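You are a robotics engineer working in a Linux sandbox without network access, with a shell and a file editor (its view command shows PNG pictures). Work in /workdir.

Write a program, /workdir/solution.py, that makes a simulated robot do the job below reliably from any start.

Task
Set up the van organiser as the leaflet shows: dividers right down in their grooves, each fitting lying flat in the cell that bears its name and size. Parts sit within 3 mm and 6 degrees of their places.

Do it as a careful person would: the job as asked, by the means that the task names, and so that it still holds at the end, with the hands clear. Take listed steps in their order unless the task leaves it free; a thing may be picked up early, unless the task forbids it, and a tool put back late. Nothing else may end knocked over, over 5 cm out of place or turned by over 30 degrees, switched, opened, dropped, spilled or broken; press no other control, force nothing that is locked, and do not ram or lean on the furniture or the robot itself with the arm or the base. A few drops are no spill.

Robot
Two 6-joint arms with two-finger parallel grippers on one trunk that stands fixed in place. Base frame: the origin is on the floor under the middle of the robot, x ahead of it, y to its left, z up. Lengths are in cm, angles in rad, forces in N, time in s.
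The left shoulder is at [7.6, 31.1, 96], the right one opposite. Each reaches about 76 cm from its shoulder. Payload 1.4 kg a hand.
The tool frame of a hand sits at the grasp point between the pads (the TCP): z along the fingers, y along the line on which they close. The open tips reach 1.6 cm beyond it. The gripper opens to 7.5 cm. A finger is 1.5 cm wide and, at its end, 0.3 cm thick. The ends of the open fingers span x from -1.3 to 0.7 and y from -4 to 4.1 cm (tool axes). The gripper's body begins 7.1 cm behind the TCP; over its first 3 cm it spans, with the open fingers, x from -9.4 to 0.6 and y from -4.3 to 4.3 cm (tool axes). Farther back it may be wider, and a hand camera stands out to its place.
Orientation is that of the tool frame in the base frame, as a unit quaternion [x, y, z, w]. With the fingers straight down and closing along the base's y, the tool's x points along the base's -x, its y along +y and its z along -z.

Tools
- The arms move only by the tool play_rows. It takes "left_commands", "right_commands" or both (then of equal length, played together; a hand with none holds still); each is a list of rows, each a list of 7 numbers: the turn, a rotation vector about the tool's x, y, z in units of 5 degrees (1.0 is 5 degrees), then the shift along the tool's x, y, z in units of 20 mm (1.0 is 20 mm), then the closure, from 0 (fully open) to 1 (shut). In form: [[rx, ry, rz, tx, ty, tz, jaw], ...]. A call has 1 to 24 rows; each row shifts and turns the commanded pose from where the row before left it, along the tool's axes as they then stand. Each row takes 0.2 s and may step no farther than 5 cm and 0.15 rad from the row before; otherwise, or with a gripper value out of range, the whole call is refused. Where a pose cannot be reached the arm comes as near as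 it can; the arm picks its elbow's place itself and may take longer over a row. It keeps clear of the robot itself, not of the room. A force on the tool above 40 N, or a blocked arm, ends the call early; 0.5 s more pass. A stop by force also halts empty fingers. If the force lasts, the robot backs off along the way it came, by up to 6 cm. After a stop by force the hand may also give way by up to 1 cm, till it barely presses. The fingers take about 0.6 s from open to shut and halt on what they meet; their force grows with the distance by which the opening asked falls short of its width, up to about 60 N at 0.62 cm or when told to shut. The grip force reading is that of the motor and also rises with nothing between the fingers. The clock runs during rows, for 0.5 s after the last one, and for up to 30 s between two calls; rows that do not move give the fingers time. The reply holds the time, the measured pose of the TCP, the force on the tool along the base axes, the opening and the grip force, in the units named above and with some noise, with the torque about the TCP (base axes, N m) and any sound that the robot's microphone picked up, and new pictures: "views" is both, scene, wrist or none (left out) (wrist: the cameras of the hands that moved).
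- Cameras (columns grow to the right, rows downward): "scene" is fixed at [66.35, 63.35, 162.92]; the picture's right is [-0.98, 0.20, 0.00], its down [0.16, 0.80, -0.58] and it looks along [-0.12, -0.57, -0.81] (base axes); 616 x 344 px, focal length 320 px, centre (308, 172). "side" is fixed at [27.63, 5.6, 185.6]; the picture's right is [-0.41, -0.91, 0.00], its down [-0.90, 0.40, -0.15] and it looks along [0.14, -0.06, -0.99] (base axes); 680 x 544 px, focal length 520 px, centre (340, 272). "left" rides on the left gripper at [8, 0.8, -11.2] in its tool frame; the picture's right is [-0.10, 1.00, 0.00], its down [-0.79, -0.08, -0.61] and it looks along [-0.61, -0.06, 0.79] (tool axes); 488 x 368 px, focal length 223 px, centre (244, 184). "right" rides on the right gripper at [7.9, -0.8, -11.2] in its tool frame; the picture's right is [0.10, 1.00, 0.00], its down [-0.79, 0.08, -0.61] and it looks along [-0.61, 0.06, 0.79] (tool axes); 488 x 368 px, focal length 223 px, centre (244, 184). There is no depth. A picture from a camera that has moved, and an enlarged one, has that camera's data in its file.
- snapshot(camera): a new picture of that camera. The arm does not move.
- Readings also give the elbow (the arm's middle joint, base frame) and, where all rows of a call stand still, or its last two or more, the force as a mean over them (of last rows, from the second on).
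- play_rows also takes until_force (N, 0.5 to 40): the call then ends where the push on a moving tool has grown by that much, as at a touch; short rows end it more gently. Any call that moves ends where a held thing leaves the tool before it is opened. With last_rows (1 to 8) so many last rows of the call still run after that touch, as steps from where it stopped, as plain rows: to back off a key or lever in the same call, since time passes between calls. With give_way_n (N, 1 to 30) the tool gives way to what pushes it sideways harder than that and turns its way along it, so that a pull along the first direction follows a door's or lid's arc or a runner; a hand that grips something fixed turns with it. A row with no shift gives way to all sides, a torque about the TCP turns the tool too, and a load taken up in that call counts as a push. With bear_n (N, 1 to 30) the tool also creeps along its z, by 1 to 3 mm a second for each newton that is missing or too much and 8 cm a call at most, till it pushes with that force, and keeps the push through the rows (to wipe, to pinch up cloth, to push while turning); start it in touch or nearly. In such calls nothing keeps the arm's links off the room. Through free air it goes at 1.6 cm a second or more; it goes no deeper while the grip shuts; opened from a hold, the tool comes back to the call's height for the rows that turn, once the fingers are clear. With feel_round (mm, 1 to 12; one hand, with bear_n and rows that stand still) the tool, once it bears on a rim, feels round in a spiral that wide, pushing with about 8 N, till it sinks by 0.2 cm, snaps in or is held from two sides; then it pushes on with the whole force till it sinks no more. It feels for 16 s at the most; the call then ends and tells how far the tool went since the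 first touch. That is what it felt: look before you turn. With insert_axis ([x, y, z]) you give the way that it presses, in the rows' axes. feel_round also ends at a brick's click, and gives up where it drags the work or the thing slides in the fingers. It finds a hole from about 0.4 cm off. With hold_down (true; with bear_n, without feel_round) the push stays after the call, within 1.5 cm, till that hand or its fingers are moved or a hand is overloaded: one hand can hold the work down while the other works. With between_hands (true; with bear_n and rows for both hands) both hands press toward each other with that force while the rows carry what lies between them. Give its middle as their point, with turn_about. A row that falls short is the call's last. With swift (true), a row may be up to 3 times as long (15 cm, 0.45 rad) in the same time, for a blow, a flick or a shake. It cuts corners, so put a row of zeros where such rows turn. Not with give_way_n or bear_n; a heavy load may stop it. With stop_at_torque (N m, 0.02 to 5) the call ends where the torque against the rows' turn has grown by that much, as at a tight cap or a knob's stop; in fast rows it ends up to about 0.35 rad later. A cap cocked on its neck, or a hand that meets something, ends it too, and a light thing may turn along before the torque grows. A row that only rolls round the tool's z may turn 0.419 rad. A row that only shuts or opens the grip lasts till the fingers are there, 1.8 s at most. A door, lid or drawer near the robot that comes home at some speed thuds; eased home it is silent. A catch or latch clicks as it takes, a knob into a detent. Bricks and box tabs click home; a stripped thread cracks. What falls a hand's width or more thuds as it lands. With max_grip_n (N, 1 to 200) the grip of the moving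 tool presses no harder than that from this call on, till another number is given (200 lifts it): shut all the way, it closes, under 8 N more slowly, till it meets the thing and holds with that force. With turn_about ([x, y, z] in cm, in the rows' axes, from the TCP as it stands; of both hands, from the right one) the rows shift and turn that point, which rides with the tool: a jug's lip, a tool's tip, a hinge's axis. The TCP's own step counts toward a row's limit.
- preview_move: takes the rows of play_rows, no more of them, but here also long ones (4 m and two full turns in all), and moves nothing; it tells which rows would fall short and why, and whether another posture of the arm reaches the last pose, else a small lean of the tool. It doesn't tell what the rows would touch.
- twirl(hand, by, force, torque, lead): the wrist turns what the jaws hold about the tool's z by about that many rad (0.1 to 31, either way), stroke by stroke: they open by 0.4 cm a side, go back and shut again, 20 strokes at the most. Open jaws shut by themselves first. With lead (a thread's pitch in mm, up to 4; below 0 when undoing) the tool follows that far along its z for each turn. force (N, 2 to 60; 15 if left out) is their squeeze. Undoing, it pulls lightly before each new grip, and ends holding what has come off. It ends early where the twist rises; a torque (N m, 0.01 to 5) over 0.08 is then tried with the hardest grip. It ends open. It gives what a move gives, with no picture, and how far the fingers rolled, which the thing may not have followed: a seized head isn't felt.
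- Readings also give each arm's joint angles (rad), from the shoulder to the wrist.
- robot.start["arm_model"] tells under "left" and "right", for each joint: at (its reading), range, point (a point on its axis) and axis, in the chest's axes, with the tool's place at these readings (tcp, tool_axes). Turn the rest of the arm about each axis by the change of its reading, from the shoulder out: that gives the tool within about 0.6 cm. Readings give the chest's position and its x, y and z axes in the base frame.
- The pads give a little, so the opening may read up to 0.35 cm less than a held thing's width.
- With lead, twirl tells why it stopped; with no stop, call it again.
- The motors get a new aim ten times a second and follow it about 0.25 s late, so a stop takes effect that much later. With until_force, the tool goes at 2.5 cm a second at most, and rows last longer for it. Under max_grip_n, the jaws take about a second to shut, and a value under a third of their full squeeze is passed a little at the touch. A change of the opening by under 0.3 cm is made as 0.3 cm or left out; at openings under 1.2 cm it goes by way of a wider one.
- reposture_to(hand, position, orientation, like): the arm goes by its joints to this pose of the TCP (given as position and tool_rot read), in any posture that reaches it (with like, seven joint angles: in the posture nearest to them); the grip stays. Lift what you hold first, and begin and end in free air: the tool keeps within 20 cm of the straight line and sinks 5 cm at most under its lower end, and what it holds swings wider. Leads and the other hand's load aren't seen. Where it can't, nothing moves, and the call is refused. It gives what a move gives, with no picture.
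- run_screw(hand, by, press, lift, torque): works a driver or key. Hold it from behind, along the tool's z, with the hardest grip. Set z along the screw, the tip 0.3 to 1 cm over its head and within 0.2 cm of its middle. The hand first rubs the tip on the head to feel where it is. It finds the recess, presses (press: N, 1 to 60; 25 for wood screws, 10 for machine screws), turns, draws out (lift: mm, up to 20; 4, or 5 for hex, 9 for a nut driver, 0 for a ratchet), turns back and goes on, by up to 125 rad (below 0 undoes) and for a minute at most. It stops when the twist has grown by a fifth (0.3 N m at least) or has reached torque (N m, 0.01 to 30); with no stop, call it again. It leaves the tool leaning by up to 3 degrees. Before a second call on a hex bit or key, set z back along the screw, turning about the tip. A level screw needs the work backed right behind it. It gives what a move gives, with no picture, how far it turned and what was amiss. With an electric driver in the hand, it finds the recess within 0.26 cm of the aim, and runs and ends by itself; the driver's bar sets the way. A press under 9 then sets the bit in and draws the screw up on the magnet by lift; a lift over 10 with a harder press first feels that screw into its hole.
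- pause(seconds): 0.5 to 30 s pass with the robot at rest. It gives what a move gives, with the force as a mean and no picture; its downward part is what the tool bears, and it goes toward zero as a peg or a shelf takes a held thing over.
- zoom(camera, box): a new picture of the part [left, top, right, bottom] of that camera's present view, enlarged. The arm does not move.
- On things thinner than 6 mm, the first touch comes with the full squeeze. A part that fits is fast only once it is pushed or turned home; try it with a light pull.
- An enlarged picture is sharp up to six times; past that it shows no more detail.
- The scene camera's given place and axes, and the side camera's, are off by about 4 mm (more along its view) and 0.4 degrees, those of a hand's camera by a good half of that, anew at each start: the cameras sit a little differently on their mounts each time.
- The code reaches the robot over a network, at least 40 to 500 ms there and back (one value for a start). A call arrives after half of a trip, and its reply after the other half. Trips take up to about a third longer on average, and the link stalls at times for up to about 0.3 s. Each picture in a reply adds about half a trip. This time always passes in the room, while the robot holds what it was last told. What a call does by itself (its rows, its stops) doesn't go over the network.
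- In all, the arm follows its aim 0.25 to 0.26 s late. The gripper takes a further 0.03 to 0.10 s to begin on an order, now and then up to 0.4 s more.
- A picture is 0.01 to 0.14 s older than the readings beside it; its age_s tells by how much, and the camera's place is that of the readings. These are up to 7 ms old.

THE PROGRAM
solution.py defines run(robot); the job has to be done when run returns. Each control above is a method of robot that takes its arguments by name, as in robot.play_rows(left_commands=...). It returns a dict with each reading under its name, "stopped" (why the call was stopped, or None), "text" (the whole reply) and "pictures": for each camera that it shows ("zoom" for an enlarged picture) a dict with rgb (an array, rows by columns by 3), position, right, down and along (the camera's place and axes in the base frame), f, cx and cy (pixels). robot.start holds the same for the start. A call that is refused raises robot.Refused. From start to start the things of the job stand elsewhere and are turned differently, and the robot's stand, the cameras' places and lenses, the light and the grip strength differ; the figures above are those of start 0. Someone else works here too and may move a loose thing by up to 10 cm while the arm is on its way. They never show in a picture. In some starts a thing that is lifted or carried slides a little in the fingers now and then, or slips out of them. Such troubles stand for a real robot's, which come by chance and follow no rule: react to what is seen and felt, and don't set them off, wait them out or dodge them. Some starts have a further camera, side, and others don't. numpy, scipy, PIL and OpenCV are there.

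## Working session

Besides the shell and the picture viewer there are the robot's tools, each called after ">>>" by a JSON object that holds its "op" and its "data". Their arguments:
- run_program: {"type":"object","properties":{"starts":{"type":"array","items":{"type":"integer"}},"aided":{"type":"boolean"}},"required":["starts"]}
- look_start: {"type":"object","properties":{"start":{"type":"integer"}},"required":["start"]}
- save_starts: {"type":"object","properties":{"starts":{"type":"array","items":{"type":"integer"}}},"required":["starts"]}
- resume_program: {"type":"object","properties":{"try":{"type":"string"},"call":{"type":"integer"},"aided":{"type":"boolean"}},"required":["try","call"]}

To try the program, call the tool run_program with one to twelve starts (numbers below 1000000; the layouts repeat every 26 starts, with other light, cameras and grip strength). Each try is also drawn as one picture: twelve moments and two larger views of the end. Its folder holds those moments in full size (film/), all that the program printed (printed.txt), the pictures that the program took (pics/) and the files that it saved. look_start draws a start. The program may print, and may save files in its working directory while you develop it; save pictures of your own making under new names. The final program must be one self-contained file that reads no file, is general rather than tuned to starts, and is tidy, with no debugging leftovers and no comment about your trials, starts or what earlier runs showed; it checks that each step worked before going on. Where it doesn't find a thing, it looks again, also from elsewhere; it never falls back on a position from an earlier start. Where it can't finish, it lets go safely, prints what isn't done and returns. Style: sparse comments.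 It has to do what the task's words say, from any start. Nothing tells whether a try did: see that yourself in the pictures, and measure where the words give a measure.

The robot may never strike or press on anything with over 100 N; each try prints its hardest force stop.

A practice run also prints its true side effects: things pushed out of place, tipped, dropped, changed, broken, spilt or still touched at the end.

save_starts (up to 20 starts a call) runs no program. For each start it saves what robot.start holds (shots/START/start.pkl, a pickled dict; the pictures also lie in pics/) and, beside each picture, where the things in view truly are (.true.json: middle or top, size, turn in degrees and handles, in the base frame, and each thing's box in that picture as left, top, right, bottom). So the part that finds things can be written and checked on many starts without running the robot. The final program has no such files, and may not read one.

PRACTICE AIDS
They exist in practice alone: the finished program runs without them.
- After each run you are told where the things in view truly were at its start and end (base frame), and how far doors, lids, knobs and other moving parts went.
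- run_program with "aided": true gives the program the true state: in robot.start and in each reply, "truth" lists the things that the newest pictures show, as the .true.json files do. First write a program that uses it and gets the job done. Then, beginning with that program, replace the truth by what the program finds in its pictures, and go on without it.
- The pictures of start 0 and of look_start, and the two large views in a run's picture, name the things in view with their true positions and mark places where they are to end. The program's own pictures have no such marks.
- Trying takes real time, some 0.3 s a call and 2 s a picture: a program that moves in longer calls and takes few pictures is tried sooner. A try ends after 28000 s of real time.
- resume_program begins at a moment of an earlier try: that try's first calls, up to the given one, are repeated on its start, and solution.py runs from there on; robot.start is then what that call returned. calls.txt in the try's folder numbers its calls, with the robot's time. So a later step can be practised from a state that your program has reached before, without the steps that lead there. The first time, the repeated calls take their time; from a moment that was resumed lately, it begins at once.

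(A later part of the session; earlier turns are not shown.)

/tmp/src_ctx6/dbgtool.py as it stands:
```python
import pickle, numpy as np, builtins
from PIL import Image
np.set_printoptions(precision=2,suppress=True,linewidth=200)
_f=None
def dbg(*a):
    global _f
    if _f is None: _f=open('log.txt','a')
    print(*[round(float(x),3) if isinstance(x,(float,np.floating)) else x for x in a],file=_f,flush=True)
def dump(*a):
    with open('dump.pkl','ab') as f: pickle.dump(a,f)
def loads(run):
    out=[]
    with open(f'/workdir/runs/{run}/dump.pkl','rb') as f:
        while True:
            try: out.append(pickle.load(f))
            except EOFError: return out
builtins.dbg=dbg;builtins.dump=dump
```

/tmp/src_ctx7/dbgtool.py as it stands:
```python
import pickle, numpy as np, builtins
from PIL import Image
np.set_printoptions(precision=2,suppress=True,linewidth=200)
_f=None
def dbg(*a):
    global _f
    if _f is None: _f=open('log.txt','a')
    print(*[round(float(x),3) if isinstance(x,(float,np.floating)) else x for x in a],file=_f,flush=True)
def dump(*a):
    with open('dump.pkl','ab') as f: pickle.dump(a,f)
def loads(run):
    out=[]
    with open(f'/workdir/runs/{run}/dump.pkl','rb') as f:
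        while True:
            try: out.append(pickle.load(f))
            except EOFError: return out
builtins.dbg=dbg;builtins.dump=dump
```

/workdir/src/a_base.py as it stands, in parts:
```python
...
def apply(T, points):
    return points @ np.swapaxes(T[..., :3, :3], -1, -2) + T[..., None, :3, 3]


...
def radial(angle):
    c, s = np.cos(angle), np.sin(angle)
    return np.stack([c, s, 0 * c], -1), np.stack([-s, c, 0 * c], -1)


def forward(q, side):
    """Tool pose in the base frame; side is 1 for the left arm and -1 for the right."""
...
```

```bash
cd /workdir; for s in 48 0 6 11; do grep "^STOP.* None" runs/026_start$s/log.txt | sed -E 's/^STOP (\w+) None "clock: ([0-9.]+).*(hand out of reach[^\\]*).*" /\1 \2 \3 /' | cut -c1-330; done; sed -n 236,262p runs/026_start11/log.txt | cut -c1-150;  sed -n 376,420p runs/026_start11/log.txt | cut -c1-150
```

```text
right 618.5 hand out of reach, approached as far as the arm can: row 22 (row 22: the arm would meet the other arm; short by 0.5 cm and 0.017 rad) [ 0.25  0.56  1.47  0.79  0.89 -1.34] [ 0.28  0.61  1.43  0.74  0.84 -1.38]
left 1695.5 hand out of reach, approached as far as the arm can: row 1 (row 1: the arm can't take that pose from this posture; short by 0.0 cm and 0.052 rad) [0.5  1.11 1.01 0.77 1.66 0.5 ] [0.48 1.13 1.   0.8  1.65 0.49]
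left 306.9 hand out of reach, approached as far as the arm can: row 1 (row 1: the arm is stretched; short by 0.0 cm and 0.052 rad) [1.16 1.54 0.47 0.32 2.52 1.02] [1.15 1.54 0.47 0.36 2.49 0.99]
right 694.6 hand out of reach, approached as far as the arm can: row 21 (row 21: the arm would meet the other arm; short by 0.7 cm and 0.017 rad) [ 0.24  0.7   1.2   0.95  0.85 -1.16] [ 0.26  0.74  1.16  0.93  0.81 -1.18]
left 706.1 hand out of reach, approached as far as the arm can: row 4 (row 4: the arm would meet the robot's body; short by 0.5 cm and 0.0 rad) [1.16 1.01 1.02 0.82 1.75 0.64] [1.17 1.06 1.07 0.74 1.77 0.66]
left 978.8 hand out of reach, approached as far as the arm can: row 1 (row 1: the arm can't take that pose from this posture; short by 0.0 cm and 0.052 rad) [ 0.55  1.12  0.98  0.76  1.14 -0.98] [ 0.55  1.14  1.    0.76  1.16 -0.96]
left 826.0 hand out of reach, approached as far as the arm can: row 19 (row 19: the arm would meet the robot's body; short by 0.8 cm and 0.017 rad) [1.3  1.05 1.01 0.42 1.97 0.26] [1.36 1.11 0.97 0.35 2.   0.31]
left 829.1 hand out of reach, approached as far as the arm can: row 2 (row 2: the arm would meet the robot's body; short by 1.2 cm and 0.0 rad) [1.3  1.05 1.01 0.41 1.98 0.26] [1.36 1.15 1.04 0.29 2.   0.3 ]
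right 856.4 hand out of reach, approached as far as the arm can: row 11 (row 11: the arm would meet the robot's body; short by 0.4 cm and 0.07 rad) [0.46 0.08 2.52 0.51 2.21 1.17] [0.53 0.09 2.69 0.3  2.32 1.42]
right 1276.0 hand out of reach, approached as far as the arm can: row 16 (row 16: the arm would meet the robot's body; short by 0.4 cm and 0.0 rad) [ 0.21 -0.07  2.71  0.03  1.71  0.21] [ 0.22 -0.14  2.79 -0.03  1.73  0.22]
right 1278.8 hand out of reach, approached as far as the arm can: row 2 (row 2: the arm would meet the robot's body; short by 0.9 cm and 0.0 rad) [ 0.21 -0.07  2.7   0.03  1.71  0.21] [ 0.22  0.19  2.85 -0.36  1.69  0.19]
right 1280.8 hand out of reach, approached as far as the arm can: row 3 (row 3: the arm would meet the robot's body; short by 1.0 cm and 0.017 rad) [ 0.21 -0.09  2.71  0.03  1.71  0.21] [ 0.22 -0.13  2.79 -0.03  1.69  0.19]
right 1283.5 hand out of reach, approached as far as the arm can: row 2 (row 2: the arm would meet the robot's body; short by 0.9 cm and 0.017 rad) [ 0.2  -0.09  2.71  0.03  1.71  0.2 ] [ 0.22  0.19  2.85 -0.36  1.7   0.19]
right 1285.5 hand out of reach, approached as far as the arm can: row 3 (row 3: the arm would meet the robot's body; short by 1.1 cm and 0.017 rad) [ 0.21 -0.09  2.72  0.03  1.71  0.21] [ 0.22 -0.13  2.79 -0.03  1.69  0.19]
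right 1288.4 hand out of reach, approached as far as the arm can: row 2 (row 2: the arm would meet the robot's body; short by 0.9 cm and 0.0 rad) [ 0.21 -0.08  2.71  0.03  1.71  0.21] [ 0.22  0.19  2.87 -0.4   1.68  0.19]
right 1290.4 hand out of reach, approached as far as the arm can: row 3 (row 3: the arm would meet the robot's body; short by 0.9 cm and 0.017 rad) [ 0.21 -0.08  2.71  0.03  1.71  0.2 ] [ 0.22 -0.13  2.81 -0.06  1.68  0.19]
right 1293.2 hand out of reach, approached as far as the arm can: row 2 (row 2: the arm would meet the robot's body; short by 0.9 cm and 0.0 rad) [ 0.21 -0.08  2.71  0.04  1.71  0.21] [ 0.21  0.19  2.87 -0.4   1.68  0.19]
      look left [ 0.09  0.48 -0.84] [151 152 228 234] 
    63 inspect divider 0.87 d [-0.2 -0.4  0.4  0.  -0.2 -0. ] ERR [0.5 1.  0.4] yaw -0.3 tilt 0/0 tray [-0.5  0.2] -0.3/0
    64 inspect divider 0.87 d [-0.2 -0.4  0.4  0.  -0.2 -0. ] ERR [0.5 1.  0.4] yaw -0.3 tilt 0/0 tray [-0.5  0.2] -0.3/0
DONE divider 1 799.9
      look right [ 0.25  1.85 -0.96] [ 69  70 124 126] 
    65 inspect cross 22 0.89 d [  1.4  -0.6   3.4 -13.5  11.3   7.9] ERR [-0.3 -0.5  0.7] yaw -3.0 tilt 18/18
PUT cross 22 left 1.8 from [-17.4 -26.6   1.1] to [ 4.9 11.9  1.7] w 2.596 z [ 0.54 -0.41 -0.73] 811.8
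STOP left None "clock: 826.0\nleft_position: [27.45, -26.6, 81.92]\nleft_tool_rot: [0.404, 0.836, -0.089, 0.36]\nleft_wrist_force: [-3.8, 16.4, 1.3]\n
      look left no tray [ 0  0 47 63] 
    66 home cross 22 0.78 d [ 0.1 -1.9 -0.8 -0.   0.  -0. ] ERR [1.3 0.8 0.4] yaw -3.1 tilt 18/18
STOP left None "clock: 829.1\nleft_position: [27.57, -26.63, 81.98]\nleft_tool_rot: [0.402, 0.836, -0.089, 0.362]\nleft_wrist_force: [1.1, -5.3, 2.4]\
TROUBLE cross 22 the arm was stopped
      look right no tray [0 0 0 0] 
    67 inspect cross 22 0.74 d [-0.7  3.1  0.8  0.4 -0.2  0. ] ERR [-0.9 -1.7  0.6] yaw -3.0 tilt 17/18
      look right [-1.12  1.75 -0.6 ] [57 57 97 97] 
    68 inspect cross 22 0.87 d [-0.2 -1.4 -1.6 -0.1  0.6  0.2] ERR [ 0.8 -1.  -0.6] yaw -2.9 tilt 18/18
PUT cross 22 right 3.6 from [-17.3 -26.6   0.9] to [ 4.9 11.9  1.7] w 2.596 z [ 0.43 -0.55 -0.72] 852.7
STOP right None "clock: 856.4\nleft_position: [22.79, 47.97, 100.13]\nleft_tool_rot: [0.0, 1.0, 0.001, 0.002]\nleft_wrist_force: [5.0, 3.4, 1.6]\nleft
TROUBLE cross 22 the arm was stopped
      look right [ 0.07 -1.36 -0.86] [ 66  72 173 180] 
    69 inspect cross 22 0.88 d [ 0.6 -0.6  0.4 -0.8 -0.8 -0.3] ERR [ 0.8 -0.1 -0.3] yaw -3.0 tilt 18/18
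PUT cross 22 left 3.5 from [-17.3 -26.5   1. ] to [ 5.1 12.   1.7] w 2.596 z [ 0.06 -0.49 -0.87] 862.0
      look left no tray [0 0 0 0] 
    70 home cross 22 0.73 d [ 0.7  1.  -0.2  0.3  0.4  0.1] ERR [-0.4 -0.3 -0.8] yaw -3.0 tilt 18/18
      look left no tray [0 0 0 0] 
    71 home cross 22 0.72 d [-0.5  0.5  0.5  0.4  0.2  0.2] ERR [-0.6 -1.  -0.4] yaw -2.9 tilt 18/18
    at [-0.8  0.2 -0.8 -0.2  0.6  0.5] True [ 1.21  1.19  0.9   0.47  1.43 -1.34]
PUT tee 15 right 5.3 from [ 14.5 -34.9   0.9] to [-14.5 -23.4   1. ] w 1.93 z [ 0.47 -0.14 -0.87] 1253.4
      look right no tray [0 0 0 0] 
    113 home tee 15 0.69 d [ 0.3  1.4 -0.3 -0.1 -0.5 -0.3] ERR [ 0.5 -1.4 -0.5] yaw -0.8 tilt 4/5
      look right no tray [0 0 0 0] 
    114 home tee 15 0.71 d [-0.5 -0.5 -0.2  0.   0.   0.2] ERR [ 0.8 -1.9 -0.7] yaw -0.6 tilt 4/5
    at [-1.   0.4 -0.6 -0.1 -0.2 -0.1] True [-0.13  0.98  1.35  0.37  1.64  0.19]
    shut 1.8 1.93 [-0.9  0.4 -0.5 -0.1 -0.3 -0.1]
STOP right None "clock: 1276.0\nleft_position: [22.53, 47.81, 100.12]\nleft_tool_rot: [-0.005, 1.0, 0.001, -0.003]\nleft_wrist_force: [2.2, 2.3, 0.8]\
      look right no tray [  0   0 104 116] 
    115 grip tee 15 0.61 d [-0.1 -0.2  0.   0.4  0.2 -0.3] ERR [ 0.6 -0.5  0.3] yaw -0.1 tilt 0/0
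STOP right None "clock: 1278.8\nleft_position: [22.52, 47.8, 100.12]\nleft_tool_rot: [-0.005, 1.0, 0.001, -0.003]\nleft_wrist_force: [2.3, 1.6, 0.9]\n
TROUBLE placing tee 15 the arm was stopped
STOP right None "clock: 1280.8\nleft_position: [22.52, 47.81, 100.15]\nleft_tool_rot: [-0.006, 1.0, 0.001, -0.003]\nleft_wrist_force: [1.5, 2.0, 0.3]\
      look right no tray [  0   0 109 120] 
    116 grip tee 15 0.63 d [ 0.1  0.1  0.   0.1 -0.1  0. ] ERR [ 1.2 -1.  -0.1] yaw 0.0 tilt 1/1
STOP right None "clock: 1283.5\nleft_position: [22.51, 47.81, 100.16]\nleft_tool_rot: [-0.006, 1.0, 0.001, -0.003]\nleft_wrist_force: [2.5, 2.7, -0.2]
TROUBLE placing tee 15 the arm was stopped
STOP right None "clock: 1285.5\nleft_position: [22.5, 47.81, 100.16]\nleft_tool_rot: [-0.006, 1.0, 0.001, -0.003]\nleft_wrist_force: [2.9, 2.6, 0.4]\n
      look right no tray [  0   0 110 120] 
    117 grip tee 15 0.62 d [ 0.1 -0.3  0.2  0.8  0.6  0. ] ERR [ 1.9 -1.2  0.2] yaw 0.1 tilt 1/1
STOP right None "clock: 1288.4\nleft_position: [22.49, 47.8, 100.16]\nleft_tool_rot: [-0.006, 1.0, 0.001, -0.003]\nleft_wrist_force: [2.7, 1.8, 0.6]\n
TROUBLE placing tee 15 the arm was stopped
STOP right None "clock: 1290.4\nleft_position: [22.48, 47.8, 100.17]\nleft_tool_rot: [-0.006, 1.0, 0.001, -0.003]\nleft_wrist_force: [1.3, 1.6, 0.1]\n
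      look right no tray [  0   0 105 116] 
    118 grip tee 15 0.62 d [ 0.  -0.1 -0.  -0.   0.3  0. ] ERR [ 2.  -0.5  0.7] yaw 0.1 tilt 1/0
STOP right None "clock: 1293.2\nleft_position: [22.47, 47.8, 100.17]\nleft_tool_rot: [-0.006, 1.0, 0.001, -0.003]\nleft_wrist_force: [2.2, 1.7, -0.3]\
TROUBLE placing tee 15 the arm was stopped
      look right no tray [18 18 56 56] 
    119 grip tee 15 0.64 d [ 0.  -0.1 -0.  -0.2  0.  -0. ] ERR [ 1.5 -2.2  0.2] yaw -0.4 tilt 1/0
      look right no tray [0 0 0 0] 
    120 grip tee 15 0.68 d [ 0.   0.1  0.   0.2 -0.  -0. ] ERR [ 1.2 -2.   0.7] yaw 0.1 tilt 1/0
    down [0.7 0.2 0.8 0.4 0.  0.2] [0.2, -0.2, 4.0]
      look right no tray [0 0 0 0] 
    121 inspect tee 15 0.85 d [-0.   1.4  0.  -0.   0.   0. ] ERR [ 0.3 -0.8 -0.3] yaw 0.0 tilt 0/0
PUT tee 15 right 1.8 from [ -7.8 -29.6   1. ] to [-6.6 -1.5  1.4] w 1.93 z [ 0.21  0.11 -0.97] 1313.5
      look right no tray [  8   9  64 103] 
    122 home tee 15 0.86 d [ 0.4  0.  -0.2 -0.1  0.2  0. ] ERR [ 0.6 -0.6 -0.6] yaw 0.1 tilt 0/0
      look right no tray [ 5  5 55 83] 
    123 home tee 15 0.89 d [-0.2 -0.7  0.1 -0.1 -0.1 -0.1] ERR [ 0.8 -1.3 -0.5] yaw -0.0 tilt 0/0
    at [-0.2  0.2  0.5 -0.1 -0.1  0. ] True [-0.05  0.62  2.    0.39  1.43 -0.51]
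    shut 1.8 1.93 [-0.2  0.3  0.8 -0.1 -0.1  0.1]
      look right [-0.21 -0.54 -0.14] [106 111 235 247] 
    124 grip tee 15 0.90 d [-0.  -0.   0.5  0.   0.9  0.1] ERR [-0.  -0.   0.1] yaw 0.0 tilt 1/0 tray [ 0.1 -0.4] -0.2/0
      look right [0.34 0.16 0.12] [ 55  55 135 139] 
    125 grip tee 15 0.98 d [-0.1  0.  -0.  -0.  -1.   0.1] ERR [ 0.1 -0.1 -0.5] yaw -0.2 tilt 1/1 tray [-0.  -0.3] -0.2/0
```

```bash
cd /workdir/dev; python3 ns.py 026_start39 149-156; cat > u2.py <<'E'
import sys; sys.path[:0]=['/workdir/src','/workdir/dev']
from dbgtool import *
from h_job import *
for side,q in ((-1,[0.21,-0.07,2.71,0.03,1.71,0.21]),(-1,[0.46,0.08,2.52,0.51,2.21,1.17]),(1,[1.16,1.01,1.02,0.82,1.75,0.64]),(1,[1.3,1.05,1.01,0.42,1.97,0.26])):
    q=np.array(q);T=forward(q,side);out,_=radial(-side*q[0]);L=lambda a:out*np.sin(a)+EZ*np.cos(a)
    sh=np.array([6,30*side,96])+2*out;el=sh+UPPER*L(q[1]);w1=el+FORE*L(q[1]+q[2]-BEND);w2=w1+WRIST*L(q[1:4].sum())
    print('elbow',el,'w1',w1,'w2',w2,'tcp',T[:3,3],'cam',apply(T,np.array([[8,.8*side,-11.2]]))[0],'body',apply(T,np.array([[-9,0,-8],[-4.4,4.3,-8],[-4.4,-4.3,-8]])).ravel())
E
python3 u2.py; cat ../src/e_find.py | sed -n 1,200p
```

```text
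elbow [  6.15 -29.97 122.34] w1 [ 22.82 -26.42 103.74] w2 [ 26.1  -25.71  97.15] tcp [ 30.02 -26.31  80.41] cam [ 17.68 -26.46  86.55] body [ 34.21 -26.18  91.69  30.32 -21.78  89.42  29.98 -30.37  89.64]
elbow [  9.68 -28.18 122.32] w1 [ 25.61 -20.29 104.41] w2 [ 25.82 -20.18  97.02] tcp [ 27.69 -26.7   81.21] cam [ 18.62 -17.42  85.87] body [ 31.34 -26.98  92.68  31.27 -21.72  89.22  25.32 -27.68  90.97]
elbow [ 15.73   7.67 110.04] w1 [ 25.56 -14.9  104.56] w2 [ 26.41 -16.85  97.47] tcp [ 27.34 -18.04  80.34] cam [ 17.96 -11.7   88.2 ] body [ 32.63 -20.51  90.87  30.85 -14.7   89.19  26.73 -22.25  89.49]
elbow [ 12.66   6.01 109.14] w1 [ 19.2  -17.55 102.92] w2 [ 20.42 -21.93  97.08] tcp [ 27.33 -26.58  82.03] cam [ 18.71 -16.21  84.9 ] body [ 26.87 -28.55  93.9   28.15 -22.92  91.4   21.76 -28.56  90.21]
from d_view import *  #DEV

# ---------------------------------------------------------------- finding things

CELL = 0.25
MAP_X, MAP_Y = np.meshgrid(np.arange(-26, 40, CELL), np.arange(-60, 54, CELL), indexing='ij')


def ground_height(x, y):
    xy = np.stack([x, y], -1)
    board = TABLE[1, 2] * np.clip(box_distance(xy, BOARD[:, :2]) / 3 + 0.3, 0, 1)
    return np.where((np.abs(x) < HALF_X) & (np.abs(y) < HALF_Y), FLOOR, board)


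def from_above(views, images, z):
    """The images' mean on the map, at height z; near and steep views count most."""
    points = np.stack([MAP_X, MAP_Y, 0 * MAP_X + z], -1)
    total, count = 0, 0
    for view, image in zip(views, images):
        way = view.eye - points
        value = sample(image, view.project(points))
        weight = view.shows(points) * (value != 0) * (unit(way)[..., 2] ** 2 * 30 / norm(way, axis=-1)) ** 2
        total, count = total + weight * value, count + weight
    return np.float32(total / (count + 0.01))


def stencil(solids, size):
    """The solids round the origin, seen from above on the map's grid."""
    x, y = np.meshgrid(*[np.arange(-size, size + 0.01, CELL)] * 2, indexing='ij')
    points = np.c_[x.ravel(), y.ravel(), 0 * x.ravel()]
    return np.min([s.distance(points) for s in solids], 0).reshape(x.shape)


def best_match(image, kernels):
    """For each cell of the map, the best response to any of the kernels, and which that is."""
    responses = np.array([cv2.filter2D(image, -1, k * CELL ** 2, borderType=cv2.BORDER_CONSTANT) for k in kernels])
    return responses.max(0), responses.argmax(0)


def find_leaflet(views):
    """The pose of the middle of the leaflet's front foot, or None."""
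    image = from_above(views, [v.grey for v in views], TABLE[1, 2])
    yaws, kernels = rad(np.arange(-16, 17, 1.0)), []
    for yaw in yaws:
        u, v = np.meshgrid(np.arange(-11, 11.01, CELL), np.arange(-26, 26.01, CELL), indexing='ij')
        d = box_distance(np.stack([u, v], -1) @ rot(EZ * yaw)[:2, :2], np.array([[0, -21.5], [30, 21.5]]))
        kernels.append(np.where(d < 0, 1.0, -1.0) * (np.abs(d) < 1.2) * (u * np.cos(yaw) + v * np.sin(yaw) < 4))
    score, which = best_match(image, kernels)
    i = np.unravel_index(np.where(MAP_X > BOARD[1, 0], score, -1).argmax(), score.shape)
    dbg('leaflet', score[i], MAP_X[i], MAP_Y[i], np.degrees(yaws[which[i]]))  #DBG
    return flat(MAP_X[i], MAP_Y[i], TABLE[1, 2], yaws[which[i]]) if score[i] > 40 else None


def leaflet_solids(foot):
    lean = rad(20)
    face = foot @ frame(rot(EY * lean)) @ flat(1.2, 0, 15.5)
    return [Solid(face, (1.5, 21.9, 16)), Solid(foot @ flat(13, 0, 5), (9, 21.9, 5))]


def silhouette(view, solids):
    mask = np.zeros(view.covered.shape, np.float32)
    for solid in solids:
        points = solid.outline()
        depth = (points - view.eye) @ view.pose[:3, 2] - 3
        front, back = points[depth > 0], points[depth <= 0]
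        share = depth[depth > 0, None] / (depth[depth > 0, None] - depth[depth <= 0])
        if len(front):
            cut = front[:, None] + share[..., None] * (back - front[:, None])
            paint(mask, view.project(np.r_[front, cut.reshape(-1, 3)]))
    return mask


def edges_in_view(view, edges, others):
    points, along, out, kind = edges
    use = view.shows(points)
    near = [s for s in others if s.bounds[1, 2] > points[:, 2].min() and box_distance(points.mean(0), s.bounds) < 14]
    use &= ~hidden_by(near + view.screens, points, view.eye)
    points, uv = points[use], view.project(points[use])
    normal = unit(view.project(points + 0.01 * along[use]) - uv)[:, ::-1] * [-1, 1]
    normal *= np.where(dot(view.project(points + 0.01 * out[use]) - uv, normal) < 0, -1, 1)[:, None]
    return points, uv, normal, kind[use]


def by_colour(view, part, uv, normal, kind, reach):
    """Where along each normal the part's colour ends, in pixels, and how sure that is."""
    steps = np.linspace(-reach, reach, 25)
    total = np.cumsum(profiles(part.colour(view), uv, normal, steps, 1.0), 1) / 12
    top = total.max(1)
    sure = np.minimum(top, top - total[:, -1]).clip(0, 0.3) / 0.3
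    return steps[total.argmax(1)] + reach / 24, (kind == 0) * sure


def by_contrast(view, part, uv, normal, kind, reach):
    """Where along each normal the sharpest edge or dark line lies, in pixels, and how sure that is."""
    steps = np.arange(-int(2 * reach) - 5, int(2 * reach) + 6) * 0.5
    level = gaussian_filter1d(np.log(profiles(view.rgb, uv, normal, steps, 3.0) + 8), 1.3, axis=1)
    bright = level.mean(-1)
    step = level[:, 6:-2] - level[:, 2:-6]
    step = np.abs(step.mean(-1)) + 1.5 * norm(step - step.mean(-1, keepdims=True), axis=-1)
    line = (bright[:, :-8] + bright[:, 8:]) / 2 - bright[:, 4:-4]
    dark = np.minimum(bright[:, :-8], bright[:, 8:]) - bright[:, 4:-4]
    is_line = (kind == 2)[:, None]
    shift, strength = best_peak(np.where(is_line, line, step), np.where(is_line, 2 * dark, step), steps[4:-4], reach)
    return shift, (strength / 0.1).clip(0, 1) ** 2


def by_hue(view, part, uv, normal, kind, reach):
    """Where along each normal the yellow falls off, in pixels, and how sure that is."""
    steps = np.arange(-int(2 * reach) - 5, int(2 * reach) + 6) * 0.5
    rgb = gaussian_filter1d(profiles(view.rgb, uv, normal, steps, 1.5), 1.3, axis=1)
    level = rgb @ [0.15, 0.5, -1] / (rgb.mean((1, 2))[:, None] + 20)
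    bright = np.log(rgb[..., :2].sum(-1) + 10)
    fall = np.where(kind[:, None] == 0, level[:, 2:-6] - level[:, 6:-2], np.abs(bright[:, 2:-6] - bright[:, 6:-2]))
    inside = np.maximum(*[sample(view.yellow, uv[:, None] + (steps[4:-4, None] - d) * normal[:, None]) for d in (1, 2)])
    shift, strength = best_peak(fall, fall * (inside > -0.9), steps[4:-4], reach)
    return shift, (strength / 0.12).clip(0, 1) ** 2


def fit_part(part, pose, views, others, stages, spread, axes=np.eye(4)):
    """Moves a part's pose till its edges meet those in the views. Returns it and the share of the edges met.

    stages are pairs of a way to find edges and how far it looks.
    spread is the doubt of the pose given, along and about the axes, which ride with the part.
    """
    def misfit(view, local, found, normal, sure, scale):
        seen = apply(inv(view.pose) @ held, local)
        g = view.f / scale / seen[:, 2:] * np.c_[normal, -dot(normal, seen[:, :2]) / seen[:, 2]]
        g = g @ view.pose[:3, :3].T @ held[:3, :3]
        miss = dot(found - view.project(apply(held, local)), normal) / scale
        return np.c_[g, np.cross(local, g)], miss, sure, 0 * miss + 0.3 / scale

    start, back, share = pose @ axes, inv(axes), 0.0
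    held = start
    for measure, reach in stages:
        sights = []
        for view in views:
            points, uv, normal, kind = edges_in_view(view, part.edges(held @ back, view.eye), others)
            if len(points) >= 12:
                scale = view.f / ((points - view.eye) @ view.pose[:3, 2]).mean()
                shift, sure = measure(view, part, uv, normal, kind, max(reach * scale, 1.5))
                sights.append((view, apply(inv(held), points), uv + shift[:, None] * normal, normal, sure, scale))
        if not sights:
            return held @ back, 0.0
        for _ in range(4):
            J, miss, sure, blur = map(np.concatenate, zip(*[misfit(*sight) for sight in sights]))
            weight = sure / (1 + (miss / (0.4 * reach)) ** 2) ** 2 / (0.6 * reach + blur) ** 2
            H = J.T @ (J * weight[:, None]) + np.diag(1 / spread ** 2)
            held = held @ twist(np.linalg.solve(H, J.T @ (weight * miss) - untwist(inv(start) @ held) / spread ** 2))
        share = (sure * (np.abs(miss) < 0.35 * reach)).sum() / max(len(miss), 25)
    pose = held @ back
    return pose, (share + yellowness(pose, views, others)) / 2 if part.kind == 'divider' else share


def yellowness(pose, views, others):
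    """The share of a divider's top edge, or of its face, that has its colour."""
    top = np.linspace([-4.3, 0, 1.8], [4.3, 0, 1.8], 20)
    shares = []
    for view, points in itertools.product(views, (apply(pose, top), apply(pose, Divider.points))):
        seen = view.shows(points) & ~hidden_by(others + view.screens, points, view.eye)
        shares.append((seen & (sample(view.yellow, view.project(points)) > -0.5)).sum() / max(seen.sum(), 8))
    return np.reshape(shares, (-1, 2)).max(1).mean()


def bevels_below(pose, views):
    """Whether more is missing of the two corners at a divider's -z than of those at its +z."""
    inward, total = np.arange(-0.25, 0.9, 0.02), 0
    for view, x, z in itertools.product(views, (1, -1), (1, -1)):
        u, v = np.meshgrid(x * (Divider.HALF[0] - inward), z * (Divider.HALF[2] - inward))
        points = apply(pose, np.stack([u, 0 * u, v], -1))
        patch = (sample(view.yellow, view.project(points)) + 1) / 2
        if view.shows(points).all() and patch[-12:, -12:].mean() > 0.8 and patch[:4, :4].mean() < 0.2:
            total -= z * np.clip((np.outer(patch[:, -12:].mean(1), patch[-12:].mean(0)) - patch).sum() * 0.02 ** 2, 0, 0.04) - z * 0.015
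    dbg('    bevels', total)  #DBG
    return total > 0


def best_fit(fits):
    return max(fits, key=lambda fit: fit[1])


ROUGH = [(by_colour, reach) for reach in (1.1, 1.0, 0.8, 0.6, 0.5)]
FINE = [(by_contrast, reach) for reach in (0.35, 0.3, 0.2, 0.15, 0.1)]
YELLOW = [(by_hue, reach) for reach in (1.0, 0.7, 0.5, 0.3, 0.2, 0.12, 0.1)]
SLID = np.array([1.5, 1.5, 0.03, 0.02, 0.02, 0.4])
LYING = np.array([0.5, 0.5, 0.005, 0.001, 0.001, 0.1])
NUDGED = np.array([0.6, 0.6, 0.06, 0.02, 0.02, 0.15])
LOOSE = np.array([1.5, 1.5, 0.4, 0.2, 0.2, 0.4])
GRIPPED = np.array([0.3, 0.1, 0.3, 0.05, 0.15, 0.04])
SWUNG = np.array([1.2, 0.2, 1.2, 0.1, 0.6, 0.1])
TOPPLED = np.array([0.5, 0.8, 0.8, 0.15, 0.15, 0.15])
EDGE_ON = np.array([0.08, 0.4, 0.08, 0.03, 0.008, 0.03])
FACE_ON = np.array([0.4, 0.02, 0.4, 0.005, 0.08, 0.005])
IN_PLANE = np.array([1.0, 0.02, 1.0, 0.005, 0.25, 0.003])


def cover(part, pose, views, others):
    """The share of the part's outline that has its colour, less the share that hasn't, and how well it was seen."""
    total, count = 0, 1e-6
    solids = part.solids(pose)
    near = [s for s in others if s.bounds[1, 2] > pose[2, 3] and box_distance(pose[:3, 3], s.bounds) < 12]
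```

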